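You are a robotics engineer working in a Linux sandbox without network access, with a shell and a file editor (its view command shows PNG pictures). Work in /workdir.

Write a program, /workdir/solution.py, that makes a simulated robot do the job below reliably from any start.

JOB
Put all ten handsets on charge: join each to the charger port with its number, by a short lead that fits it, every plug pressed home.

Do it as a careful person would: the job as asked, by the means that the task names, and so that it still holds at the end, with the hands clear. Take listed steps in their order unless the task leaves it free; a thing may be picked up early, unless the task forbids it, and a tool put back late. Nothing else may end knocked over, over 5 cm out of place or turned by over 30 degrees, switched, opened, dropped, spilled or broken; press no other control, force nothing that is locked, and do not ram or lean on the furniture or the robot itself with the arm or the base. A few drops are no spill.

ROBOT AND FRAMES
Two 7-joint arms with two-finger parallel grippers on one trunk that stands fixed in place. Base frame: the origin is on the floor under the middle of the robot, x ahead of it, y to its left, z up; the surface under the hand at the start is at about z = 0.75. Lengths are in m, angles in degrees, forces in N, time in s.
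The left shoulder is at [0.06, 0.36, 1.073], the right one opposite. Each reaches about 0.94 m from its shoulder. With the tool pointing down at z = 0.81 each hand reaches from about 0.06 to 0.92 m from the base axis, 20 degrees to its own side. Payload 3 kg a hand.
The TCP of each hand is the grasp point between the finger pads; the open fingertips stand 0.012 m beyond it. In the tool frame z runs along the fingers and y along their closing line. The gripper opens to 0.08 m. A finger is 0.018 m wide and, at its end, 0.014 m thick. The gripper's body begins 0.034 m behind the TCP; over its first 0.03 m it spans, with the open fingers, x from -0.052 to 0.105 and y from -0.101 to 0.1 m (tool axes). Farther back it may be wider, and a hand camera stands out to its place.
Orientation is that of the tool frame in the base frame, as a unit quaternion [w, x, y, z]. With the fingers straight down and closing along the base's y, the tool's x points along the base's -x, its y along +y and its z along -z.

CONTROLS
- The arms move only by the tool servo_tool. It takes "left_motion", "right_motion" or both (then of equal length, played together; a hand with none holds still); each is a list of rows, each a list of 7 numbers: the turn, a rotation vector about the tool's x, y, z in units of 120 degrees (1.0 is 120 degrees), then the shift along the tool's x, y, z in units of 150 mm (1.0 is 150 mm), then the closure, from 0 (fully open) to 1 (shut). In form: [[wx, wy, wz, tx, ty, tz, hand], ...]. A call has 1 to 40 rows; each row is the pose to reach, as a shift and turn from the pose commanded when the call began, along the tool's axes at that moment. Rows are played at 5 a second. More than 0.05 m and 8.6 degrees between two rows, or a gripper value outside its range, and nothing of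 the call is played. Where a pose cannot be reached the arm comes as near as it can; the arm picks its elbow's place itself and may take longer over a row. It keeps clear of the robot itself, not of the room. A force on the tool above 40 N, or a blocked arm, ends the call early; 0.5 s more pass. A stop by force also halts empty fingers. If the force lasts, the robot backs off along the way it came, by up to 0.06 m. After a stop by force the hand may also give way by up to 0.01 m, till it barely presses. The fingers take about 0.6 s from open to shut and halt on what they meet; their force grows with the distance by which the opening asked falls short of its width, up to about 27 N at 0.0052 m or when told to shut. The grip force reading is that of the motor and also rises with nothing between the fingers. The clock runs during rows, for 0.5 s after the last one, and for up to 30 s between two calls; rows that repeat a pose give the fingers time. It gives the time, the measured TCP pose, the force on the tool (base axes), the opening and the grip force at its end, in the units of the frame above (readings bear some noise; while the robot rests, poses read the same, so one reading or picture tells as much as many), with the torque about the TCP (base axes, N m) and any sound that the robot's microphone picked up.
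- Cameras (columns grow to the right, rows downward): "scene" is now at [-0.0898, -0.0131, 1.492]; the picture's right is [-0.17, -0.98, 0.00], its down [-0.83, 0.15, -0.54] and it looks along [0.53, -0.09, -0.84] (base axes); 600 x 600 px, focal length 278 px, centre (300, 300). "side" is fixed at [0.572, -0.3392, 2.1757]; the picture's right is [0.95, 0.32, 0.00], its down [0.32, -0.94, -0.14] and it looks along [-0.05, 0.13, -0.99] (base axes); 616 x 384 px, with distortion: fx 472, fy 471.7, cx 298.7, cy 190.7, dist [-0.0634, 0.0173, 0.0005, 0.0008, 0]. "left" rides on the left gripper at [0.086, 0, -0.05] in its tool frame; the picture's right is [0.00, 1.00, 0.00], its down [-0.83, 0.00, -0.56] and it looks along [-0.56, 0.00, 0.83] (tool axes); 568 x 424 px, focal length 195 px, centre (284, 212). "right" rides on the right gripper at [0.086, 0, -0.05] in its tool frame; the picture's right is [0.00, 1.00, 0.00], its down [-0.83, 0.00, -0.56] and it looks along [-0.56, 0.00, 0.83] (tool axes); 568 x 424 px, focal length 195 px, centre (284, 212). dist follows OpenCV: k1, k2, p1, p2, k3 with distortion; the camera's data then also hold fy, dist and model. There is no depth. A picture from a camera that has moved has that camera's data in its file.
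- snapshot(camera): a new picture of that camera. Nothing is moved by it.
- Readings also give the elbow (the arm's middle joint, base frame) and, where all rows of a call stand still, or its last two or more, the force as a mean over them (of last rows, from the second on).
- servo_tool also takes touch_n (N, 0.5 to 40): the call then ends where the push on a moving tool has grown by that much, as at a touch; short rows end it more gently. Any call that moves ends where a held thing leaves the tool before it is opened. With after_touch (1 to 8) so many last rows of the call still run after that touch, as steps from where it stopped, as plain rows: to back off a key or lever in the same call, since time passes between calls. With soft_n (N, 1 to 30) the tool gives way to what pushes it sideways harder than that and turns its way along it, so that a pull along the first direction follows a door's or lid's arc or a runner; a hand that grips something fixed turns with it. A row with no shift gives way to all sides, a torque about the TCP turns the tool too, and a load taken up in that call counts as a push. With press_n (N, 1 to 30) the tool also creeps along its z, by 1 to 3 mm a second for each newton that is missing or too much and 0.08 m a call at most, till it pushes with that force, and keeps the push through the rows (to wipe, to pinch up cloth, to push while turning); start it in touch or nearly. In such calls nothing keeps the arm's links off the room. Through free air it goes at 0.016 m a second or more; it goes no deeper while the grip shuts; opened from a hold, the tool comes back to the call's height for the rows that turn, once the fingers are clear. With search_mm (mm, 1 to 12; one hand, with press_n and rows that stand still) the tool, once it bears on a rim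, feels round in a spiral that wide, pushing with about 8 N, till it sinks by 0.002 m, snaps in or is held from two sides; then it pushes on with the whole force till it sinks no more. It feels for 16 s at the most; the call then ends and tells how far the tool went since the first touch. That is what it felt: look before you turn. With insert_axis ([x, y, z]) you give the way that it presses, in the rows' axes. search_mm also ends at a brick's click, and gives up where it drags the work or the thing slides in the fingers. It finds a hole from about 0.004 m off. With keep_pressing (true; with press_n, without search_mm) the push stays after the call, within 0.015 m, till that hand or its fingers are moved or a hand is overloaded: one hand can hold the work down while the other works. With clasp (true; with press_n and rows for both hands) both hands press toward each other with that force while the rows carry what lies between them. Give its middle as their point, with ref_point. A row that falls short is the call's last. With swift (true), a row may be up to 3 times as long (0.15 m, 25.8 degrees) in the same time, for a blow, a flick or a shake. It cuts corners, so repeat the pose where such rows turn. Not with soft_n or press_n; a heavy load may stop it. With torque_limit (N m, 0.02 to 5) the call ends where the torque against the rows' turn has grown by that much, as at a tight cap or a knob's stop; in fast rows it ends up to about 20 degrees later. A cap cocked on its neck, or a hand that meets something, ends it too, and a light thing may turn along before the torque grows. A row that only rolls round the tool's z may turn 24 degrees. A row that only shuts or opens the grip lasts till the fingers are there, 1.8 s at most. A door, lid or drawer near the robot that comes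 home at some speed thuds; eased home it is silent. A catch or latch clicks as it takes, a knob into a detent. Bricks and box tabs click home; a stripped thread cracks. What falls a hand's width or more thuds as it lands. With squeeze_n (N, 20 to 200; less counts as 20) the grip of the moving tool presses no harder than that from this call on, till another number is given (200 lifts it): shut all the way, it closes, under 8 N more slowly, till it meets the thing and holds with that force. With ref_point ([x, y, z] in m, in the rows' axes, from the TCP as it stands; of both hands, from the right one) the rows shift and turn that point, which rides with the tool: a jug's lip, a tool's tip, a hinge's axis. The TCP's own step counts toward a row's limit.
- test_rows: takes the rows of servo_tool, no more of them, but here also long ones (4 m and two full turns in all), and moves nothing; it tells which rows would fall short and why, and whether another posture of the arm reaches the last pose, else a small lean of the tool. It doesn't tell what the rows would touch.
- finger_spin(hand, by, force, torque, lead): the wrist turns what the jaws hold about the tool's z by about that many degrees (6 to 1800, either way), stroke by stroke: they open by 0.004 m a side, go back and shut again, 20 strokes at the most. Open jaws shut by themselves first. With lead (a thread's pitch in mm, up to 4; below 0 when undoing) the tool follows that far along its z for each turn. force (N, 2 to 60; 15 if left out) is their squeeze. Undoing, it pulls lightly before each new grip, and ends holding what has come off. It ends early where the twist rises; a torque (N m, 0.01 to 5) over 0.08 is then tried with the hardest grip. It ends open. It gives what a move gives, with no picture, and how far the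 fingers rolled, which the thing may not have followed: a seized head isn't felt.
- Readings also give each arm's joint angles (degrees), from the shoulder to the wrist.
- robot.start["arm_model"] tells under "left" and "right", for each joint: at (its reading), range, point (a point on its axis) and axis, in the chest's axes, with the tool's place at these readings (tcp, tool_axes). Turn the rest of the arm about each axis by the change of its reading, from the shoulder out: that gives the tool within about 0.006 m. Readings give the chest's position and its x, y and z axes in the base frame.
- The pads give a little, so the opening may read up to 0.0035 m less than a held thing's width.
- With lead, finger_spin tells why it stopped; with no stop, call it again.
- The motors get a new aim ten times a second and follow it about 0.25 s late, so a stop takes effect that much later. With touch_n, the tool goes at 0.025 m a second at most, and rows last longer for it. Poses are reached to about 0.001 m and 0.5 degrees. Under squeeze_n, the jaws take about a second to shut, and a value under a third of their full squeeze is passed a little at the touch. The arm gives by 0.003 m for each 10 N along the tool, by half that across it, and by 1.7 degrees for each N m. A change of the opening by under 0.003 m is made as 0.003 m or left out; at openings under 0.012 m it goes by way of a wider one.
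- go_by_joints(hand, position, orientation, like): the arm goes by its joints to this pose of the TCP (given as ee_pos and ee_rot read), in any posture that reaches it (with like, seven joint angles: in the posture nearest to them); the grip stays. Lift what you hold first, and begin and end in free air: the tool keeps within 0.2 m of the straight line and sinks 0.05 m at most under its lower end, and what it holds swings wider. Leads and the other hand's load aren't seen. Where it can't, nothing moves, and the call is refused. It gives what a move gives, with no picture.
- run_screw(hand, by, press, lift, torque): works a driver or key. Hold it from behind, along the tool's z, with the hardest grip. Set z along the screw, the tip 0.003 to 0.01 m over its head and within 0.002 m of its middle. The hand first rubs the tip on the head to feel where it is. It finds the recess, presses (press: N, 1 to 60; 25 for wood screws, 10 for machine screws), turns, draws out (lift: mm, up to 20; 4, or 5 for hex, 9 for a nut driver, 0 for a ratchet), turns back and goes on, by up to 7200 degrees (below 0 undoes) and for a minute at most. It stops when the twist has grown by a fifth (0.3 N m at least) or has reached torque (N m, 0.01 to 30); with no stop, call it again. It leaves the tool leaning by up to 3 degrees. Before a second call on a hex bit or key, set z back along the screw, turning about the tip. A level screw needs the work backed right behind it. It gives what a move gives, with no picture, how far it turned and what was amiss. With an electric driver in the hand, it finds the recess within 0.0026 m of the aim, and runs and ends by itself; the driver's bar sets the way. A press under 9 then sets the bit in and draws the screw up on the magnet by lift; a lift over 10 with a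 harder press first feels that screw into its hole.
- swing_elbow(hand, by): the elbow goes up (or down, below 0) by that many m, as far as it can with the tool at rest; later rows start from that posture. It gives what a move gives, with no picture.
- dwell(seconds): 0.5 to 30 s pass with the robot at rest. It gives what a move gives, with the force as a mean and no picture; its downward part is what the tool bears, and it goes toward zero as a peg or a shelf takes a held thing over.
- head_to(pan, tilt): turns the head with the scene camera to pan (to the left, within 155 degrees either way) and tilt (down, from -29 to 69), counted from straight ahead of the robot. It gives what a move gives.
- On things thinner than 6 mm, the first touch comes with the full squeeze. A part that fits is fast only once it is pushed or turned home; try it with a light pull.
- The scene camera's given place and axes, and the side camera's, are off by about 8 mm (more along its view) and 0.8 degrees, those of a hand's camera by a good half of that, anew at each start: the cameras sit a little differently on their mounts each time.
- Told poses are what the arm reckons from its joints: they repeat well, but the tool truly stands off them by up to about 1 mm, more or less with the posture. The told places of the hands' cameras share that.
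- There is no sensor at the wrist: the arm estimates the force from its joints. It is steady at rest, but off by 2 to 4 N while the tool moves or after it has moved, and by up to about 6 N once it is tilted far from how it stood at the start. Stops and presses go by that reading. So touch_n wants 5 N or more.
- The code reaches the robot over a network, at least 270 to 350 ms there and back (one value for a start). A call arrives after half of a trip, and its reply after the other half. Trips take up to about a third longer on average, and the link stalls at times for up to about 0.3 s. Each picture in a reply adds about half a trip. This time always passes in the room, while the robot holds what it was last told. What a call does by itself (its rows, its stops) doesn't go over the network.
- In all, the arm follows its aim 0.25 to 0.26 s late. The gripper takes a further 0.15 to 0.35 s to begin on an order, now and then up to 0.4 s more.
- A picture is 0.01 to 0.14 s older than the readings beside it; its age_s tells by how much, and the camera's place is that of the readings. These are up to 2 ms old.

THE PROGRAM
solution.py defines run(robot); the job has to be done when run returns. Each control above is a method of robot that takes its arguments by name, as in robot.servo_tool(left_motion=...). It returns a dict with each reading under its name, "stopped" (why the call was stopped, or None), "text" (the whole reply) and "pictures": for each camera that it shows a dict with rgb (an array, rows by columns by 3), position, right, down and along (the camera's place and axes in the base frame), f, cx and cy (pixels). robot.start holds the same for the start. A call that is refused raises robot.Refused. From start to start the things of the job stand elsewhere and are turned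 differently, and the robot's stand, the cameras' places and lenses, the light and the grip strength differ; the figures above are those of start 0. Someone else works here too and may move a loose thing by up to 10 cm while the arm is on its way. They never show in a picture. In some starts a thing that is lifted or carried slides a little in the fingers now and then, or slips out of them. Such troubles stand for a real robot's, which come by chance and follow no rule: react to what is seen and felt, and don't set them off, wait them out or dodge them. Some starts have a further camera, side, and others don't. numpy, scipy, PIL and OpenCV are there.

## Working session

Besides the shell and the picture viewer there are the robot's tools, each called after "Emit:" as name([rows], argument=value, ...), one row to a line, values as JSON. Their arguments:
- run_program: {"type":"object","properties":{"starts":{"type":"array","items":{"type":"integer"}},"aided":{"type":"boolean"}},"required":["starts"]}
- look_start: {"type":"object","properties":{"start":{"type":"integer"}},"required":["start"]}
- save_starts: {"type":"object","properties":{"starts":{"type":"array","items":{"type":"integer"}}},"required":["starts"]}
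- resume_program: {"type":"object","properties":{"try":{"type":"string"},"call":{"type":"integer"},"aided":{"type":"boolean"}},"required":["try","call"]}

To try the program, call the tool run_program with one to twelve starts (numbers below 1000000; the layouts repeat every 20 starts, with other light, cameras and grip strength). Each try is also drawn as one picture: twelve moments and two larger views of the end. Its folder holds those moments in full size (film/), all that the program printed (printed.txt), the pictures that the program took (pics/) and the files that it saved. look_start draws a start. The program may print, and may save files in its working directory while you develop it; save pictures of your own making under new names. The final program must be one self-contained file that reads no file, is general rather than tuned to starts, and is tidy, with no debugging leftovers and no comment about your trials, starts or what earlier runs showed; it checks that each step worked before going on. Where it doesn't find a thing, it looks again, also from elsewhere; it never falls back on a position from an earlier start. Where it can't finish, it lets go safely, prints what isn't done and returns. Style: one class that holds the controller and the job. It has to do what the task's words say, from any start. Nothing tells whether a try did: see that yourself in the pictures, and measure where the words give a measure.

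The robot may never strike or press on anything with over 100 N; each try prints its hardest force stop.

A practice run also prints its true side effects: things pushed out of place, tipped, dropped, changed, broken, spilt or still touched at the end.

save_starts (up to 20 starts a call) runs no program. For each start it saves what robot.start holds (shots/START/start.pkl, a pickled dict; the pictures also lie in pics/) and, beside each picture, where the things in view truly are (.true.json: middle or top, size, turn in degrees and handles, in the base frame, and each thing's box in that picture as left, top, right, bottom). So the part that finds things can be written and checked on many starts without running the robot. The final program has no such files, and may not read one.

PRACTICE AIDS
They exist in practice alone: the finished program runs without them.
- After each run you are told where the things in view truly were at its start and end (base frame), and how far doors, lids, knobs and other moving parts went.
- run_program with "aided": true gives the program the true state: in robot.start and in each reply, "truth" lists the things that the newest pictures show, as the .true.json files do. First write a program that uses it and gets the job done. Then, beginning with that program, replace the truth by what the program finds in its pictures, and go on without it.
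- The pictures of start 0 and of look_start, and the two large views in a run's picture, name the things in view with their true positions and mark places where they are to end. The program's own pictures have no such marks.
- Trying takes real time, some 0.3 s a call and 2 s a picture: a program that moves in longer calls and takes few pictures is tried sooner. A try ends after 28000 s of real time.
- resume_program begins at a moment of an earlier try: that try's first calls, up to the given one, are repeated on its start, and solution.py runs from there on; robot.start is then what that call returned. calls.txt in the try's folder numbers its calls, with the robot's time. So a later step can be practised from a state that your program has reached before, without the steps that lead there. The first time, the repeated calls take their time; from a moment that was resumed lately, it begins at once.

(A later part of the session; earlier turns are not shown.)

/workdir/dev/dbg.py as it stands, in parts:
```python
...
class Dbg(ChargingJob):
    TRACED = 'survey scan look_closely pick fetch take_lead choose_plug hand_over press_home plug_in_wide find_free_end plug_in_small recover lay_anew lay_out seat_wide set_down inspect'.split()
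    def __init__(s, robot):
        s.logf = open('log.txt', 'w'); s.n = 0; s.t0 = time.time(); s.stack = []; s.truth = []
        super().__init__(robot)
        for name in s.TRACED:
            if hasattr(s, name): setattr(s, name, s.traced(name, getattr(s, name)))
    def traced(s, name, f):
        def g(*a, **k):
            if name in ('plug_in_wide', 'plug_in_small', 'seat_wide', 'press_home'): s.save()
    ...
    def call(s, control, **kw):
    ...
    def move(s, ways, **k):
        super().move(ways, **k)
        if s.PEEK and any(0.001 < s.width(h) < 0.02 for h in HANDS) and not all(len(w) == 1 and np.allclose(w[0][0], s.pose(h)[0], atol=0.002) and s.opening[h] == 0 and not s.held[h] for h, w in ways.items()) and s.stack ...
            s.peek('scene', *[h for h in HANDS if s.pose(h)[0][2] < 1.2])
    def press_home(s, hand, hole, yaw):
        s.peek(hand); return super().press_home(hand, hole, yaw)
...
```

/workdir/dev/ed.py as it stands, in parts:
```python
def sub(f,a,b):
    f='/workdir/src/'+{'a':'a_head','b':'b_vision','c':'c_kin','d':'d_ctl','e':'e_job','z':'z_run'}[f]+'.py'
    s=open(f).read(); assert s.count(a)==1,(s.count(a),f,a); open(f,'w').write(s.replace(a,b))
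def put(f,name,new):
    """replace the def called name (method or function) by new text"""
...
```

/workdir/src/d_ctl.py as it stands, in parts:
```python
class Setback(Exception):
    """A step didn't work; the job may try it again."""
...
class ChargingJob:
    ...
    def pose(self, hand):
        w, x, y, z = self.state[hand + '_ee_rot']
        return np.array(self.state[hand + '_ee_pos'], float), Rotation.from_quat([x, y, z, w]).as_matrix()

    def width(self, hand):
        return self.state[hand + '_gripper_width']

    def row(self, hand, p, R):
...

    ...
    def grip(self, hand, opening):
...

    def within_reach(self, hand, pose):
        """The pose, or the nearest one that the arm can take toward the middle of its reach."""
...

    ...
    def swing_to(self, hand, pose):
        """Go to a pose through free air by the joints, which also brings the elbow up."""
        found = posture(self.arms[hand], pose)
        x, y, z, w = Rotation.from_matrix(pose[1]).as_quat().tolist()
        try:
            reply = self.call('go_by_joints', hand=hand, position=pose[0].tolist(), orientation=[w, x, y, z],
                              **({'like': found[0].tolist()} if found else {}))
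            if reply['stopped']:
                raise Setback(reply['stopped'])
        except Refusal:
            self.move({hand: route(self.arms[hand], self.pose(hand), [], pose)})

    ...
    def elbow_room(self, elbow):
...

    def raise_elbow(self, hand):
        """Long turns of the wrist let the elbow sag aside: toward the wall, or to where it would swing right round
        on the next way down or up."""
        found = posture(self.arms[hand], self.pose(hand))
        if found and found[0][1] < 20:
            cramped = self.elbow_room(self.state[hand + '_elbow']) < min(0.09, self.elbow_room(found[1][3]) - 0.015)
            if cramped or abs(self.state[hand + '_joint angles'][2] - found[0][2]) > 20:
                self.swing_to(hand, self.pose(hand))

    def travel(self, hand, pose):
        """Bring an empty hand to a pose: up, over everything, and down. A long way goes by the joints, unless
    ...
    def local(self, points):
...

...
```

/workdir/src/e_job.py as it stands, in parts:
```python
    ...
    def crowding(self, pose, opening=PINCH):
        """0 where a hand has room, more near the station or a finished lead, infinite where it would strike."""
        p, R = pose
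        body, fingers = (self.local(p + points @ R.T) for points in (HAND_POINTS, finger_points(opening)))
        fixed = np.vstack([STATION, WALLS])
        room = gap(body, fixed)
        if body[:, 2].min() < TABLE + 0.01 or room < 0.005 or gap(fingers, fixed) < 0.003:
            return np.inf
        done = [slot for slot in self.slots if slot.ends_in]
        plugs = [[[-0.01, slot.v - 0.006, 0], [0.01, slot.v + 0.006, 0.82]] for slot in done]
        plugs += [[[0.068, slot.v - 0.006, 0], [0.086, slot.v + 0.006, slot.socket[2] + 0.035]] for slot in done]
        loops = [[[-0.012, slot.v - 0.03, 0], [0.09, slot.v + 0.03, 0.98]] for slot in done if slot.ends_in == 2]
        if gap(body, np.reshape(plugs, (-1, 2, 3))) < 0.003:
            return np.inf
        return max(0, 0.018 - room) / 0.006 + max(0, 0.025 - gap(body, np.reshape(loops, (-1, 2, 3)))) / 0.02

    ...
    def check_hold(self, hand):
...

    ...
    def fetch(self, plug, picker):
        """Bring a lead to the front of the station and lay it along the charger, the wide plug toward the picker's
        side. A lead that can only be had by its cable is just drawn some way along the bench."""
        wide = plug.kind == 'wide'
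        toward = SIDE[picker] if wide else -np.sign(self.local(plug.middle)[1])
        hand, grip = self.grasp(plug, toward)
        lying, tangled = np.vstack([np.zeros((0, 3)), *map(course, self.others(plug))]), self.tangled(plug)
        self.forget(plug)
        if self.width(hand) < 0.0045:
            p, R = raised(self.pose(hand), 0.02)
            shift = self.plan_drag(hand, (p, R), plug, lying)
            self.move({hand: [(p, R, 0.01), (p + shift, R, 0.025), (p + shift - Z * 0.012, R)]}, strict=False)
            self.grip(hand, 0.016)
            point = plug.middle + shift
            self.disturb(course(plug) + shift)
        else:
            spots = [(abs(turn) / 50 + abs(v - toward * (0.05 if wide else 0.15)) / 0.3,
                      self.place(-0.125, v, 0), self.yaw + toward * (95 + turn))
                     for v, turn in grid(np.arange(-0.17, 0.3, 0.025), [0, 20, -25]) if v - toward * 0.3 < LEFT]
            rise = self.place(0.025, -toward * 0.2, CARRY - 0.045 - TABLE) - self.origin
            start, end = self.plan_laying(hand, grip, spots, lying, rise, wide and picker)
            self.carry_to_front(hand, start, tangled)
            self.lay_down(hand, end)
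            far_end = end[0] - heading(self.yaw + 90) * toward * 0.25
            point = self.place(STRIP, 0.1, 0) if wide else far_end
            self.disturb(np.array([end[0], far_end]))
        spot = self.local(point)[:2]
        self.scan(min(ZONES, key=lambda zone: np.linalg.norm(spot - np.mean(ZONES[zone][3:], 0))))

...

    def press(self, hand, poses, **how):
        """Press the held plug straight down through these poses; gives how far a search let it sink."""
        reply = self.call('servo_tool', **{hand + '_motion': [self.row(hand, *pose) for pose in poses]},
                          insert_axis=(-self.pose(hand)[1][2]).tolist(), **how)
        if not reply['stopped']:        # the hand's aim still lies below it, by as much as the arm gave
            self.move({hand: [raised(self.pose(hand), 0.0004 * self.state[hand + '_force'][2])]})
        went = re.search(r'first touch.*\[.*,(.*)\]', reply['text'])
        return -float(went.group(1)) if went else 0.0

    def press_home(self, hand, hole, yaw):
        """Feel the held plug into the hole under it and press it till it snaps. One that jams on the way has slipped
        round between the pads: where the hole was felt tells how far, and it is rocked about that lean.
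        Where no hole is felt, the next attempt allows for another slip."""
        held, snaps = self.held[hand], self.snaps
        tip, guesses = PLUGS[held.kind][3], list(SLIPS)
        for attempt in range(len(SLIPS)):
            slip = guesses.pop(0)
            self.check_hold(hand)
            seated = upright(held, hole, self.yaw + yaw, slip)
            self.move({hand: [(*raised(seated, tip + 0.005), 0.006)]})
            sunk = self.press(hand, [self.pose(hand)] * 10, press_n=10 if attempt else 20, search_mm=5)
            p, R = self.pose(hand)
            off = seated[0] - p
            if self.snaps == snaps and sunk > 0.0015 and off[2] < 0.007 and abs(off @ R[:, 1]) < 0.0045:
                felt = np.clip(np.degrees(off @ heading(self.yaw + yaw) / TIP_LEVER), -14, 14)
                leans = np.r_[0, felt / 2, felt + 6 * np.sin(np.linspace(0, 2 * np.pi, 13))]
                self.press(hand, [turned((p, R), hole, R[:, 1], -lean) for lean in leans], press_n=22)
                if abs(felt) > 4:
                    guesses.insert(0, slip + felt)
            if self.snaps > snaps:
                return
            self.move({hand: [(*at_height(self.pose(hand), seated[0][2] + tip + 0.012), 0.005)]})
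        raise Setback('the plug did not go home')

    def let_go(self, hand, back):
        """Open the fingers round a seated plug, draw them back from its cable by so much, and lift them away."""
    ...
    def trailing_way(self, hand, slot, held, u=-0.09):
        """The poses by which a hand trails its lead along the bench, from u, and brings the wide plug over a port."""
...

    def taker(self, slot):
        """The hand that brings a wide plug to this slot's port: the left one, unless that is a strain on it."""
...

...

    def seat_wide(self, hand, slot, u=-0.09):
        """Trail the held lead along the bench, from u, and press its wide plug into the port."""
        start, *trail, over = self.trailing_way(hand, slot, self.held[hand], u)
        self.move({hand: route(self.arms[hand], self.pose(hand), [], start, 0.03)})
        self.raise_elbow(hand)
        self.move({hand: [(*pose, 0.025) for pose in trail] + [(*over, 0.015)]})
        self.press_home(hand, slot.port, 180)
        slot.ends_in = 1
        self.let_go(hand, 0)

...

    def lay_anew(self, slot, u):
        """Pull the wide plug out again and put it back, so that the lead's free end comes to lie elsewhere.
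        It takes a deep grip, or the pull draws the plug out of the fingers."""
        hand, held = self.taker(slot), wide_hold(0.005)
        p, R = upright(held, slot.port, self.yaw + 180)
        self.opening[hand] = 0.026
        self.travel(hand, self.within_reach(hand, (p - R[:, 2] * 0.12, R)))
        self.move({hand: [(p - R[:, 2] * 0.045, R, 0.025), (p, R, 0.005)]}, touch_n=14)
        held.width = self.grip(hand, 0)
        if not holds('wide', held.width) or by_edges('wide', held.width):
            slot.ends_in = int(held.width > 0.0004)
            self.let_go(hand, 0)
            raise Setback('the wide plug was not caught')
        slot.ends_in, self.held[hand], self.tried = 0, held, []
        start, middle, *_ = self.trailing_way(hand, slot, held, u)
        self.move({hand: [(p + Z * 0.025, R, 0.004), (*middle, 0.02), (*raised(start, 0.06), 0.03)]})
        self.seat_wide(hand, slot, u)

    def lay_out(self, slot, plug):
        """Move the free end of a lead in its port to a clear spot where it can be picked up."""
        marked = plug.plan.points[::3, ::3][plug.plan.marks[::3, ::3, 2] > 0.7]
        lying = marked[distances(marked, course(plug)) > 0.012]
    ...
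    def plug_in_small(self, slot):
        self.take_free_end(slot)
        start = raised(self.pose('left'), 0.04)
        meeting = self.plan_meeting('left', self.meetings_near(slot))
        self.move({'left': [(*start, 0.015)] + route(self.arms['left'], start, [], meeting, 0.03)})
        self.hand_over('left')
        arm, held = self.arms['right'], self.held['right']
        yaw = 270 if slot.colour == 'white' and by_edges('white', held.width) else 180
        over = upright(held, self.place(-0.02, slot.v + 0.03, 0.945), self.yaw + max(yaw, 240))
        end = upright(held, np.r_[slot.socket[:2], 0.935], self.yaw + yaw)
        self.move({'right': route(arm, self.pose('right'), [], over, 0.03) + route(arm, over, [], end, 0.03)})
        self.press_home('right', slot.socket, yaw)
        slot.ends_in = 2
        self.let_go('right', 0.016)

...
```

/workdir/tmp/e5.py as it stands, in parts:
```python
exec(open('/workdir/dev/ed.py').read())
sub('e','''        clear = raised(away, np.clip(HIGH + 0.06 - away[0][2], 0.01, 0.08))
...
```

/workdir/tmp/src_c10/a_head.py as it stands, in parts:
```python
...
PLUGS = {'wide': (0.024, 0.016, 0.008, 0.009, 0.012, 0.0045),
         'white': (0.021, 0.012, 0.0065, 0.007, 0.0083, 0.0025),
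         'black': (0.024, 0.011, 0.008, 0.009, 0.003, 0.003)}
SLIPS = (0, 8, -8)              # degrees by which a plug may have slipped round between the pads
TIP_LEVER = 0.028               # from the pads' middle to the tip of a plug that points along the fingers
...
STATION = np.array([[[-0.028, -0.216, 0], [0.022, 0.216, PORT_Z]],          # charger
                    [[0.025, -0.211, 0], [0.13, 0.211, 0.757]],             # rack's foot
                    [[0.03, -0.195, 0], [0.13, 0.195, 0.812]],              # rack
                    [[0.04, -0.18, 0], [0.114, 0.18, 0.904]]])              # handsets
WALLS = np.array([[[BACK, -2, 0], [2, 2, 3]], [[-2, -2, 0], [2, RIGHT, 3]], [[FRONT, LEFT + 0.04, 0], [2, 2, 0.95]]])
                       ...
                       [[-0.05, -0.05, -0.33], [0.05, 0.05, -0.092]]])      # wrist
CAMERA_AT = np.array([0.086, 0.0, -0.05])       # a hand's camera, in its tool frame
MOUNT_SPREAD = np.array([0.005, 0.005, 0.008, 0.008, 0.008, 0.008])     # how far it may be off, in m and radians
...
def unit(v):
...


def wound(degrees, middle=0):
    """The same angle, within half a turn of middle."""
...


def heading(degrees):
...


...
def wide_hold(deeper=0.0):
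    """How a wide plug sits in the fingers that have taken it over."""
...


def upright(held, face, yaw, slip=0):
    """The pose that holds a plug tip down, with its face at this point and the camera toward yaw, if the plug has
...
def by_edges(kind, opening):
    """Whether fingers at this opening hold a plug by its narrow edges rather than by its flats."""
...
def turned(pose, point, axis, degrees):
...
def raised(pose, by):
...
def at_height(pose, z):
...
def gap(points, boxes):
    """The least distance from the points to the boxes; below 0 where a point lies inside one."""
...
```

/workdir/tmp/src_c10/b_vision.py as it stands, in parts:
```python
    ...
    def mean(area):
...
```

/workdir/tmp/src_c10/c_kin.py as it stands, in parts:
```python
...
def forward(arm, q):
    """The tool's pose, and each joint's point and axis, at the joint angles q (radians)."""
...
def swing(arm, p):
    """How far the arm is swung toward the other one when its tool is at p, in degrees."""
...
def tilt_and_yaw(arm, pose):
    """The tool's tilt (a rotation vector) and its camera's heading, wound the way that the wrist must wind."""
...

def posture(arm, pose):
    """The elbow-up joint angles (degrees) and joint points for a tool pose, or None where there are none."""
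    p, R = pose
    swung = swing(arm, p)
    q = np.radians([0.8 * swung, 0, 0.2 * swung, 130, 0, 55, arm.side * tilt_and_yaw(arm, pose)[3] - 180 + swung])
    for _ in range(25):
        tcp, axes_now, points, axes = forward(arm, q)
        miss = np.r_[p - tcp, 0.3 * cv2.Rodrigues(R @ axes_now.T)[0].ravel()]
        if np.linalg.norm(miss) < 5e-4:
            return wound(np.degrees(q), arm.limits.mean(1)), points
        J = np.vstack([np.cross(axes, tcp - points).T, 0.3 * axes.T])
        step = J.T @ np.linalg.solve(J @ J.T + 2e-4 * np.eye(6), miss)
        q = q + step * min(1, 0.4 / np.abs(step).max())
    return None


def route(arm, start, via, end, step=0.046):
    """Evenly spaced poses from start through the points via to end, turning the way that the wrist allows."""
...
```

View /workdir/tmp/m.png

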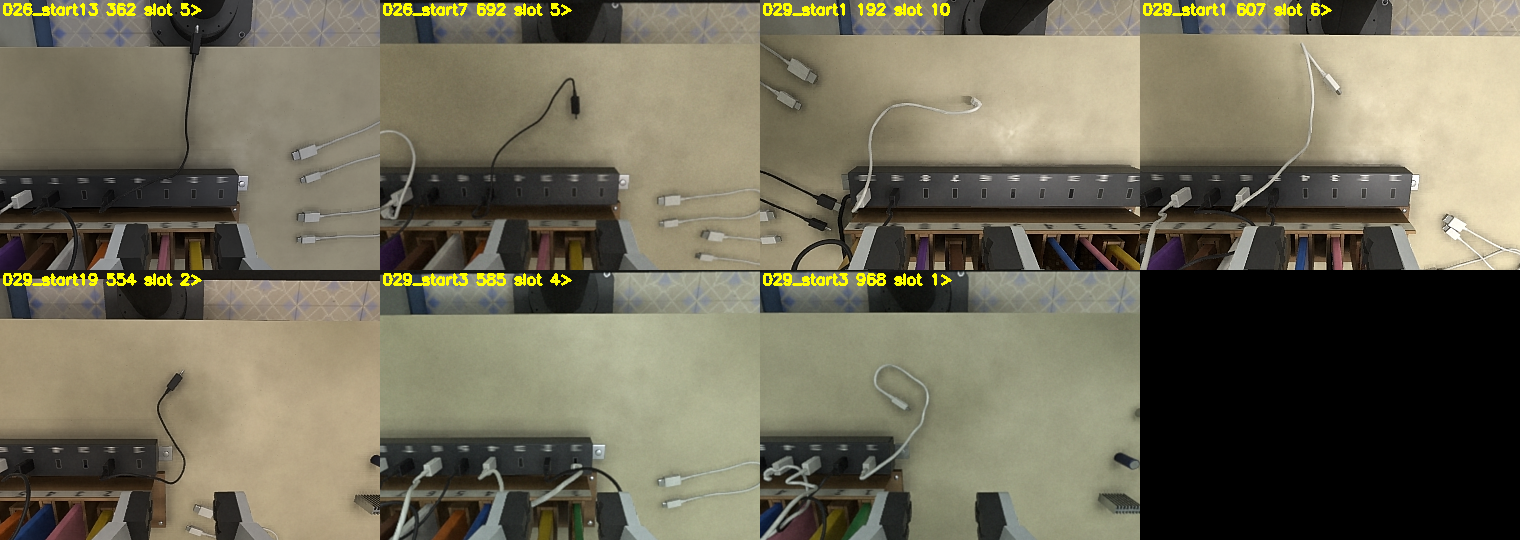

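```bash
cd /workdir; cat dev/ed.py; grep -n "found\[" src/*.py dev/dbg.py; cat > tmp/e1.py <<'E'
exec(open('/workdir/dev/ed.py').read())
put('c','posture','''def posture(arm, pose):
    """The elbow-up joint angles (degrees) for a tool pose and where the arm's parts then are, or None."""
    p, R = pose
    swung = swing(arm, p)
    q = np.radians([0.8 * swung, 0, 0.2 * swung, 130, 0, 55, arm.side * tilt_and_yaw(arm, pose)[3] - 180 + swung])
    for _ in range(25):
        tcp, axes_now, points, axes = forward(arm, q)
        miss = np.r_[p - tcp, 0.3 * cv2.Rodrigues(R @ axes_now.T)[0].ravel()]
        if np.linalg.norm(miss) < 5e-4:
            elbow, wrist = points[3], points[5]
            forearm = wrist + FOREARM @ [-arm.side * axes[5], unit(elbow - wrist)]
            return Thing(angles=wound(np.degrees(q), arm.limits.mean(1)), elbow=elbow, wrist=wrist, forearm=forearm)
        J = np.vstack([np.cross(axes, tcp - points).T, 0.3 * axes.T])
        step = J.T @ np.linalg.solve(J @ J.T + 2e-4 * np.eye(6), miss)
        q = q + step * min(1, 0.4 / np.abs(step).max())
    return None
''')
sub('a','''CAMERA_AT = ''','''# The forearm bulges toward the other arm: balls so far from the wrist that way and toward the elbow.
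FOREARM, FOREARM_RADIUS = np.array([[0, 0], [0.05, 0], [0.09, 0], [0.09, 0.06]]), 0.045
CAMERA_AT = ''')
sub('d',"found[0].tolist()","found.angles.tolist()")
sub('d',"if found and found[0][1] < 20:","if found and found.angles[1] < 20:")
sub('d',"self.elbow_room(found[1][3]) - 0.015","self.elbow_room(found.elbow) - 0.015")
sub('d',"[2] - found[0][2])","[2] - found.angles[2])")
put('e','strain','''    def standing_plugs(self):
        """Boxes round the plugs that are in their ports and sockets."""
        boxes = [[[-0.01, slot.v - 0.006, 0], [0.01, slot.v + 0.006, 0.82]] for slot in self.slots if slot.ends_in]
        boxes += [[[0.068, slot.v - 0.006, 0], [0.086, slot.v + 0.006, slot.socket[2] + 0.033]]
                  for slot in self.slots if slot.ends_in == 2]
        return np.reshape(boxes, (-1, 2, 3))

    def strain(self, hand, pose):
        """0 for a pose that the arm takes with ease, more near a joint's end, a wall or the station, infinite
        where it can't take it."""
        found = posture(self.arms[hand], pose)
        if found is None or gap(self.local(found.wrist[None]), WALLS) < 0.075:
            return np.inf
        q, limits = found.angles, self.arms[hand].limits
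        spare = np.minimum(q - limits[:, 0], limits[:, 1] - q) - [0, 0, 0, 5, 0, 0, 0]
        spare = min(spare.min(), q[3] - 22, 300 * self.elbow_room(found.elbow))
        room = gap(self.local(found.forearm), np.vstack([STATION, self.standing_plugs()])) - FOREARM_RADIUS
        return np.inf if spare < 3 or room < 0 else max(0, 12 - spare) / 10 + max(0, 0.02 - room) / 0.012
''')
sub('e','''        done = [slot for slot in self.slots if slot.ends_in]
        plugs = [[[-0.01, slot.v - 0.006, 0], [0.01, slot.v + 0.006, 0.82]] for slot in done]
        plugs += [[[0.068, slot.v - 0.006, 0], [0.086, slot.v + 0.006, slot.socket[2] + 0.035]] for slot in done]
        loops = [[[-0.012, slot.v - 0.03, 0], [0.09, slot.v + 0.03, 0.98]] for slot in done if slot.ends_in == 2]
        if gap(body, np.reshape(plugs, (-1, 2, 3))) < 0.003:
            return np.inf
''','''        if gap(body, self.standing_plugs()) < 0.003:
            return np.inf
        loops = [[[-0.012, slot.v - 0.03, 0], [0.09, slot.v + 0.03, 0.98]] for slot in self.slots if slot.ends_in == 2]
''')
sub('e','''side. A lead that can only be had by its cable is just drawn some way along the bench."""''','''side. A lead that is held by its cable, or by a plug's corners, is just drawn some way along the bench."""''')
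sub('e','''        if self.width(hand) < 0.0045:''','''        if not 0.0045 < self.width(hand) < 0.019:''')
sub('e','''            self.grip(hand, 0.016)
''','''            self.grip(hand, self.width(hand) + 0.014)
''')
put('e','press','''    def press(self, hand, poses, **how):
        """Press the held plug straight down through these poses; gives how far a search let it sink, and whether
        that came to an end by itself."""
        reply = self.call('servo_tool', **{hand + '_motion': [self.row(hand, *pose) for pose in poses]},
                          insert_axis=(-self.pose(hand)[1][2]).tolist(), **how)
        if not reply['stopped']:        # the hand's aim still lies below it, by as much as the arm gave
            self.move({hand: [raised(self.pose(hand), 0.0004 * self.state[hand + '_force'][2])]})
        went = re.search(r'first touch.*\\[.*,(.*)\\]', reply['text'])
        return -float(went.group(1)) if went else 0.0, bool(reply['stopped'])
''')
put('e','press_home','''    def press_home(self, hand, hole, yaw):
        """Feel the held plug into the hole under it and press it till it snaps. One that jams on the way has slipped
        round between the pads: where the hole was felt tells how far, and it is rocked about that lean. A search
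        that runs out may have crept in unnoticed. Where no hole is felt, the next attempt allows for another slip."""
        held, snaps = self.held[hand], self.snaps
        tip, guesses = PLUGS[held.kind][3], list(SLIPS)
        for attempt in range(len(SLIPS)):
            slip = guesses.pop(0)
            self.check_hold(hand)
            seated = upright(held, hole, self.yaw + yaw, slip)
            self.move({hand: [(*raised(seated, tip + 0.008), 0.006)]})
            sunk, noticed = self.press(hand, [self.pose(hand)] * 10, press_n=10 if attempt else 20, search_mm=5)
            p, R = self.pose(hand) if noticed else at_height(seated, self.pose(hand)[0][2])
            off = seated[0] - p
            if self.snaps == snaps and sunk > 0.0015 and off[2] < 0.007 and abs(off @ R[:, 1]) < 0.0045:
                felt = np.clip(np.degrees(off @ heading(self.yaw + yaw) / TIP_LEVER), -14, 14)
                leans = np.r_[0, felt / 2, felt + 6 * np.sin(np.linspace(0, 2 * np.pi, 13))]
                self.move({hand: [(p, R, 0.003)]})
                self.press(hand, [turned((p, R), hole, R[:, 1], -lean) for lean in leans], press_n=22)
                if abs(felt) > 4:
                    guesses.insert(0, slip + felt)
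            if self.snaps > snaps:
                return
            self.move({hand: [(*at_height(self.pose(hand), seated[0][2] + tip + 0.012), 0.005)]})
        raise Setback('the plug did not go home')
''')
sub('e','''        yaw = 270 if slot.colour == 'white' and by_edges('white', held.width) else 180
''','''        yaw = 180
        if slot.colour == 'white' and by_edges('white', held.width):    # the cable's twist rolls it, widening the grip
            yaw = 270 - np.interp(held.width, [0.0119, 0.0126], [0, 24])
''')
put('e','lay_anew','''    def lay_anew(self, slot, u):
        """Pull the wide plug out again and put it back, so that the lead's free end comes to lie elsewhere.
        It takes a deep grip, or the pull draws the plug out of the fingers. These come from the front: from above
        they would fold the cable down into the grip."""
        hand, held = self.taker(slot), wide_hold(0.005)
        p, R = upright(held, slot.port, self.yaw + 180)
        before = p - heading(self.yaw) * (u / -2) + Z * 0.003
        self.opening[hand] = 0.024
        self.travel(hand, self.within_reach(hand, (before + Z * 0.12, R)))
        self.move({hand: [(before, R, 0.02)]}, strict=False)
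        self.move({hand: [(p, R, 0.005)]}, touch_n=14)
        held.width = self.grip(hand, 0)
        if not PLUGS['wide'][2] - 0.0016 < held.width < slot.grip + 0.0004:
            slot.ends_in = int(held.width > 0.0004)
            self.let_go(hand, 0)
            raise Setback('the wide plug was not caught cleanly')
        slot.ends_in, self.held[hand], self.tried = 0, held, []
        start, middle, *_ = self.trailing_way(hand, slot, held, u)
        self.move({hand: [(p + Z * 0.03, R, 0.004), (*middle, 0.012), (*raised(start, 0.06), 0.03)]})
        self.seat_wide(hand, slot, u)
''')
sub('e','''        slot.ends_in = 1
        self.let_go(hand, 0)''','''        slot.ends_in, slot.grip = 1, self.held[hand].width
        self.let_go(hand, 0)''')
E
cp -r src tmp/src_c10b; python3 tmp/e1.py; cat tmp/z5.py
```

```text
def sub(f,a,b):
    f='/workdir/src/'+{'a':'a_head','b':'b_vision','c':'c_kin','d':'d_ctl','e':'e_job','z':'z_run'}[f]+'.py'
    s=open(f).read(); assert s.count(a)==1,(s.count(a),f,a); open(f,'w').write(s.replace(a,b))
def put(f,name,new):
    """replace the def called name (method or function) by new text"""
    import re
    f='/workdir/src/'+{'a':'a_head','b':'b_vision','c':'c_kin','d':'d_ctl','e':'e_job','z':'z_run'}[f]+'.py'
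    s=open(f).read(); m=re.search(r'^( *)def %s\('%name,s,re.M); assert m,name
    ind=m.group(1); n=re.search(r'^ {0,%d}\S'%len(ind),s[m.end():].split('\n',1)[1],re.M)
    start=m.start(); base=m.end()+s[m.end():].index('\n')+1
    end=base+n.start() if n else len(s)
    gap=('\n' if ind else '\n\n') if n else ''
    open(f,'w').write(s[:start]+(new.strip('\n')+'\n'+gap if new.strip() else '')+s[end:])
src/d_ctl.py:119:                              **({'like': found[0].tolist()} if found else {}))
src/d_ctl.py:138:        if found and found[0][1] < 20:
src/d_ctl.py:139:            cramped = self.elbow_room(self.state[hand + '_elbow']) < min(0.09, self.elbow_room(found[1][3]) - 0.015)
src/d_ctl.py:140:            if cramped or abs(self.state[hand + '_joint angles'][2] - found[0][2]) > 20:
src/e_job.py:66:        if found is None or gap(self.local(found[1][4:6]), WALLS) < 0.075:
src/e_job.py:68:        q, limits = found[0], self.arms[hand].limits
src/e_job.py:70:        spare = min(spare.min(), q[3] - 22, 300 * self.elbow_room(found[1][3]))
exec(open('/workdir/tmp/z1.py').read().split("if __name__")[0])
D=pickle.load(open('/workdir/tmp/first_scans.pkl','rb'))
ims=[]
for run in sys.argv[1:]:
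    o,yaw,Z_,N=D[run]
    j,V=firsts(run); j.origin,j.yaw=o,yaw
    j.loose={z:list(P) for z,P in Z_.items()}; j.changed=set()
    lo,hi=j.place(FRONT-0.03,RIGHT,0),j.place(BACK,LEFT,0)
    im=None
    for z in ('right back','left back','right front','left front','front'):
        v=V.get(z)
        if v is None: continue
        p=plan_view(v,lo,hi,0.754,0.001)
        if im is None: im=np.zeros_like(p.rgb)
        L=j.local(p.points); a,b=ZONES[z][3:]
        m=p.seen&(L[...,0]>(a[0] if 'back' in z else -1))&(L[...,0]<(b[0] if 'back' in z else min(b[0],0.05)))&(L[...,1]>a[1])&(L[...,1]<b[1])
        if z=='front': m&=abs(L[...,1])<0.15
        im[m]=p.rgb[m]
    px=lambda q:tuple(int(x) for x in ((q[:2]-lo[:2])/0.001)[::-1])
    out=[]
    for k,col in enumerate('bwbwbwbwww'):
        colour={'b':'black','w':'white'}[col]
        seen=sorted([(j.rank(p),p) for P in j.loose.values() for p in P if p.colour==colour],key=lambda e:e[0])
        t=time.time()
        for r,p in seen:
            c,h,g=j.plan_pinch(HANDS,p)
            if c<15: break
        else:
            out.append('%d none'%(k+1)); continue
        t1=time.time()-t
        txt='%d%s%s%s'%(k+1,'' if p.kind=='wide' else 's','T' if j.tangled(p) else '','C' if g.half<0.004 else '')
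        lying=np.vstack([np.zeros((0,3)),*map(course,j.others(p))])
        t=time.time()
        if g.half<0.004:
            try:
                sh=j.plan_drag(h,raised(g.pose,0.02),p,lying); cv2.arrowedLine(im,px(g.pose[0]),px(g.pose[0]+sh),(255,0,255),1)
            except Setback as e: txt+='!'
        out.append('%s %.1f(%.1fs,%.1fs)'%(txt,c,t1,time.time()-t))
        for q in p.covered: cv2.circle(im,px(q),4,(0,255,0),1)
        cv2.putText(im,txt,px(p.middle+[0.0,0.012,0]),0,0.5,(255,0,0),2)
        j.forget(p); j.changed=set()
    print(run,' | '.join(out)); cv2.putText(im,run,(440,20),0,0.5,(255,255,0),1); ims.append(im)
tile(ims,2)
```

```bash
cd /workdir; ls; wc -l src/*.py; cat dev/mk.sh; cat dev/j5.py; cat dev/dbg.py
```

```text
__pycache__
dev
pics
runs
shots
solution.py
src
start0
tmp
  210 src/a_head.py
  285 src/b_vision.py
   71 src/c_kin.py
  254 src/d_ctl.py
  648 src/e_job.py
    4 src/z_run.py
 1472 total
#!/bin/bash
# usage: dev/mk.sh dev/experiment.py [runs/X/sNNNN.pkl]  -> solution.py
cd /workdir; cat src/[a-y]_*.py dev/dbg.py $1 > solution.py
if [ -n "$2" ]; then python3 - "$2" <<'P'
import sys,base64,zlib
s=open('solution.py').read()
open('solution.py','w').write(s.replace('STATE = None','STATE = %r'%base64.b64encode(zlib.compress(open(sys.argv[1],'rb').read())).decode()))
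P
fi
python3 -m py_compile solution.py

STATE = None
def verdict(j):
    """truth of standing plugs seen in the newest pictures"""
    T = [t for t in j.truth if 'plug' in t['name'] and t['centre'][2] > 0.775]
    out = []
    for t in sorted(T, key=lambda t: (-round(j.local(np.array(t['centre']))[1] / PITCH - .5), t['centre'][2])):
        u, v, z = j.local(np.array(t['centre']))
        out.append('%d%s:%d/%s' % (round(5.5 - v / PITCH), t['name'][0], round(z * 1000), t.get('tilt')))
    return ' '.join(out)
import builtins
def quiet(*a, **k):
    if not (a and str(a[0]).startswith('handset')): builtins.print(*a, **k)
def run(robot):
    j = Dbg(robot)
    globals()['print'] = quiet
    try:
        if STATE:
            import base64, zlib
            vars(j).update(pickle.loads(zlib.decompress(base64.b64decode(STATE))))
        else:
            j.survey()
            j.log(j.origin, j.yaw, j.mount, [(s.colour, j.local(s.socket)) for s in j.slots])
        fails = 0
        for slot in j.order():
            if slot.ends_in == 2: continue
            j.limit = j.state['t'] + 750
            j.connect(slot)
            j.peek('right'); j.log('< VERDICT', verdict(j))
            fails += slot.ends_in < 2
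            if fails > 1 or j.state["t"] > 2700: break
        for hand in HANDS: j.park(hand)
        j.peek('scene'); j.log('< VERDICT', verdict(j))
        j.log('END')
        print([s.ends_in for s in j.slots], round(j.state['t']))
    except Exception:
        j.limit = 1e9
        traceback.print_exc(limit=-2)
        j.peek('left', 'right', 'scene')


import pickle, time, functools, traceback
def brief(a):
    if isinstance(a, Thing):
        if hasattr(a, 'score'): return '<%s %s%s %.2f (%.4f,%.4f) %d c%d>' % (a.colour[0], a.kind, ' edge' * a.on_edge, a.score, *a.face[:2], a.yaw, len(a.cable))
        if hasattr(a, 'number'): return '<slot %d>' % a.number
        if hasattr(a, 'along'): return '<held %s face %s w %.4f>' % (a.kind, np.round(a.face, 4), a.width)
        return '<>'
    if isinstance(a, (list, tuple)): return '[' + ' '.join(map(brief, a)) + ']'
    if isinstance(a, np.ndarray):
        if a.shape == (3, 3): return 'R(yaw %d z %s)' % (np.degrees(np.arctan2(a[1, 0], a[0, 0])), np.round(a[:, 2], 2))
        return str(np.round(a, 4))
    if isinstance(a, float): return '%.3f' % a
    return '' if callable(a) else str(a)
class Dbg(ChargingJob):
    TRACED = 'survey scan look_closely pick fetch take_lead choose_plug hand_over press_home plug_in_wide find_free_end plug_in_small recover lay_anew lay_out seat_wide set_down inspect'.split()
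    def __init__(s, robot):
        s.logf = open('log.txt', 'w'); s.n = 0; s.t0 = time.time(); s.stack = []; s.truth = []
        super().__init__(robot)
        for name in s.TRACED:
            if hasattr(s, name): setattr(s, name, s.traced(name, getattr(s, name)))
    def traced(s, name, f):
        def g(*a, **k):
            if name in ('plug_in_wide', 'plug_in_small', 'seat_wide', 'press_home'): s.save()
            s.log('>' * (len(s.stack) + 1), name, brief(a)); s.stack.append(name)
            try: r = f(*a, **k)
            except Setback as e:
                if not hasattr(e, 'seen'): e.seen = 1; s.log('!!! SETBACK in', name, e)
                raise
            finally: s.stack.pop()
            if r is not None and r is not True or name in ('pick', 'hand_over'): s.log('<' * (len(s.stack) + 1), name, brief(r), brief(list(s.held.values())))
            return r
        return g
    def save(s):
        light = lambda p: Thing(**{**vars(p), 'plan': None})
        d = {k: getattr(s, k) for k in ('opening', 'held', 'mount', 'origin', 'yaw', 'slots')}
        d['loose'] = {z: [light(p) for p in P] for z, P in s.loose.items()}; d['arms'] = s.arms
        pickle.dump(d, open('s%04d.pkl' % s.n, 'wb'))
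    def log(s, *a):
        with np.printoptions(precision=4, suppress=True, linewidth=200):
            print(*a, file=s.logf, flush=True)
    limit = 1e9
    def call(s, control, **kw):
        if s.state['t'] > s.limit: raise RuntimeError('too long')
        r = super().call(control, **kw); s.n += 1
        hs = [h for h in HANDS if h + '_motion' in kw or kw.get('hand') == h]
        txt = r.get('text', '')
        extra = [l.replace('tool went since the first touch','') for l in txt.split('\n') if 'heard' in l or 'first touch' in l or 'search' in l or 'short' in l[:60] or 'reach' in l[:80]]
        s.log('#%d t=%.1f r=%d %s' % (s.n, s.state['t'], time.time() - s.t0, control[:5]),
              *['%s=%s' % (k[:5], len(v) if 'motion' in k else v) for k, v in kw.items() if k not in ('position', 'orientation', 'like', 'insert_axis')],
              *['| p=%s w=%.4f F=%s q=%s' % (s.state[h + '_ee_pos'], s.width(h), s.state[h + '_force'], np.round(s.state[h + '_joint angles']).astype(int).tolist()) for h in hs],
              'STOP ' + r['stopped'].replace('stopped in row','').replace('; the commanded pose is now the measured one','').replace('it sank and bears again, or is held from two sides','sank') if r.get('stopped') else '', *extra)
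        if r.get('truth'): s.truth = r['truth']
        return r
    PEEK = False
    def move(s, ways, **k):
        super().move(ways, **k)
        if s.PEEK and any(0.001 < s.width(h) < 0.02 for h in HANDS) and not all(len(w) == 1 and np.allclose(w[0][0], s.pose(h)[0], atol=0.002) and s.opening[h] == 0 and not s.held[h] for h, w in ways.items()) and s.stack[-1] in s.PEEK:
            s.peek('scene', *[h for h in HANDS if s.pose(h)[0][2] < 1.2])
    def press_home(s, hand, hole, yaw):
        s.peek(hand); return super().press_home(hand, hole, yaw)
    def peek(s, *cams):
        for c in cams:
            r = s.call('snapshot', camera=c)
            T = [t for t in r.get('truth') or [] if t['centre'][2] > 0.758 and 'plug' in t['name'] and s.PEEK]
            if T: s.log('    TRUTH', *['%s %s y%s t%s;' % (t['name'][:7], t['centre'], t.get('yaw'), t.get('tilt')) for t in T])
    def look(s, hand):
        v = super().look(hand)
        pickle.dump(dict(vars(v), rgb=None, clear=int(v.clear[:, 100].sum()), tag=s.stack[-1] if s.stack else '', mount=s.mount[hand], origin=s.origin, yaw=s.yaw, truth=s.truth), open('v%04d.pkl' % s.n, 'wb'))
        return v
```

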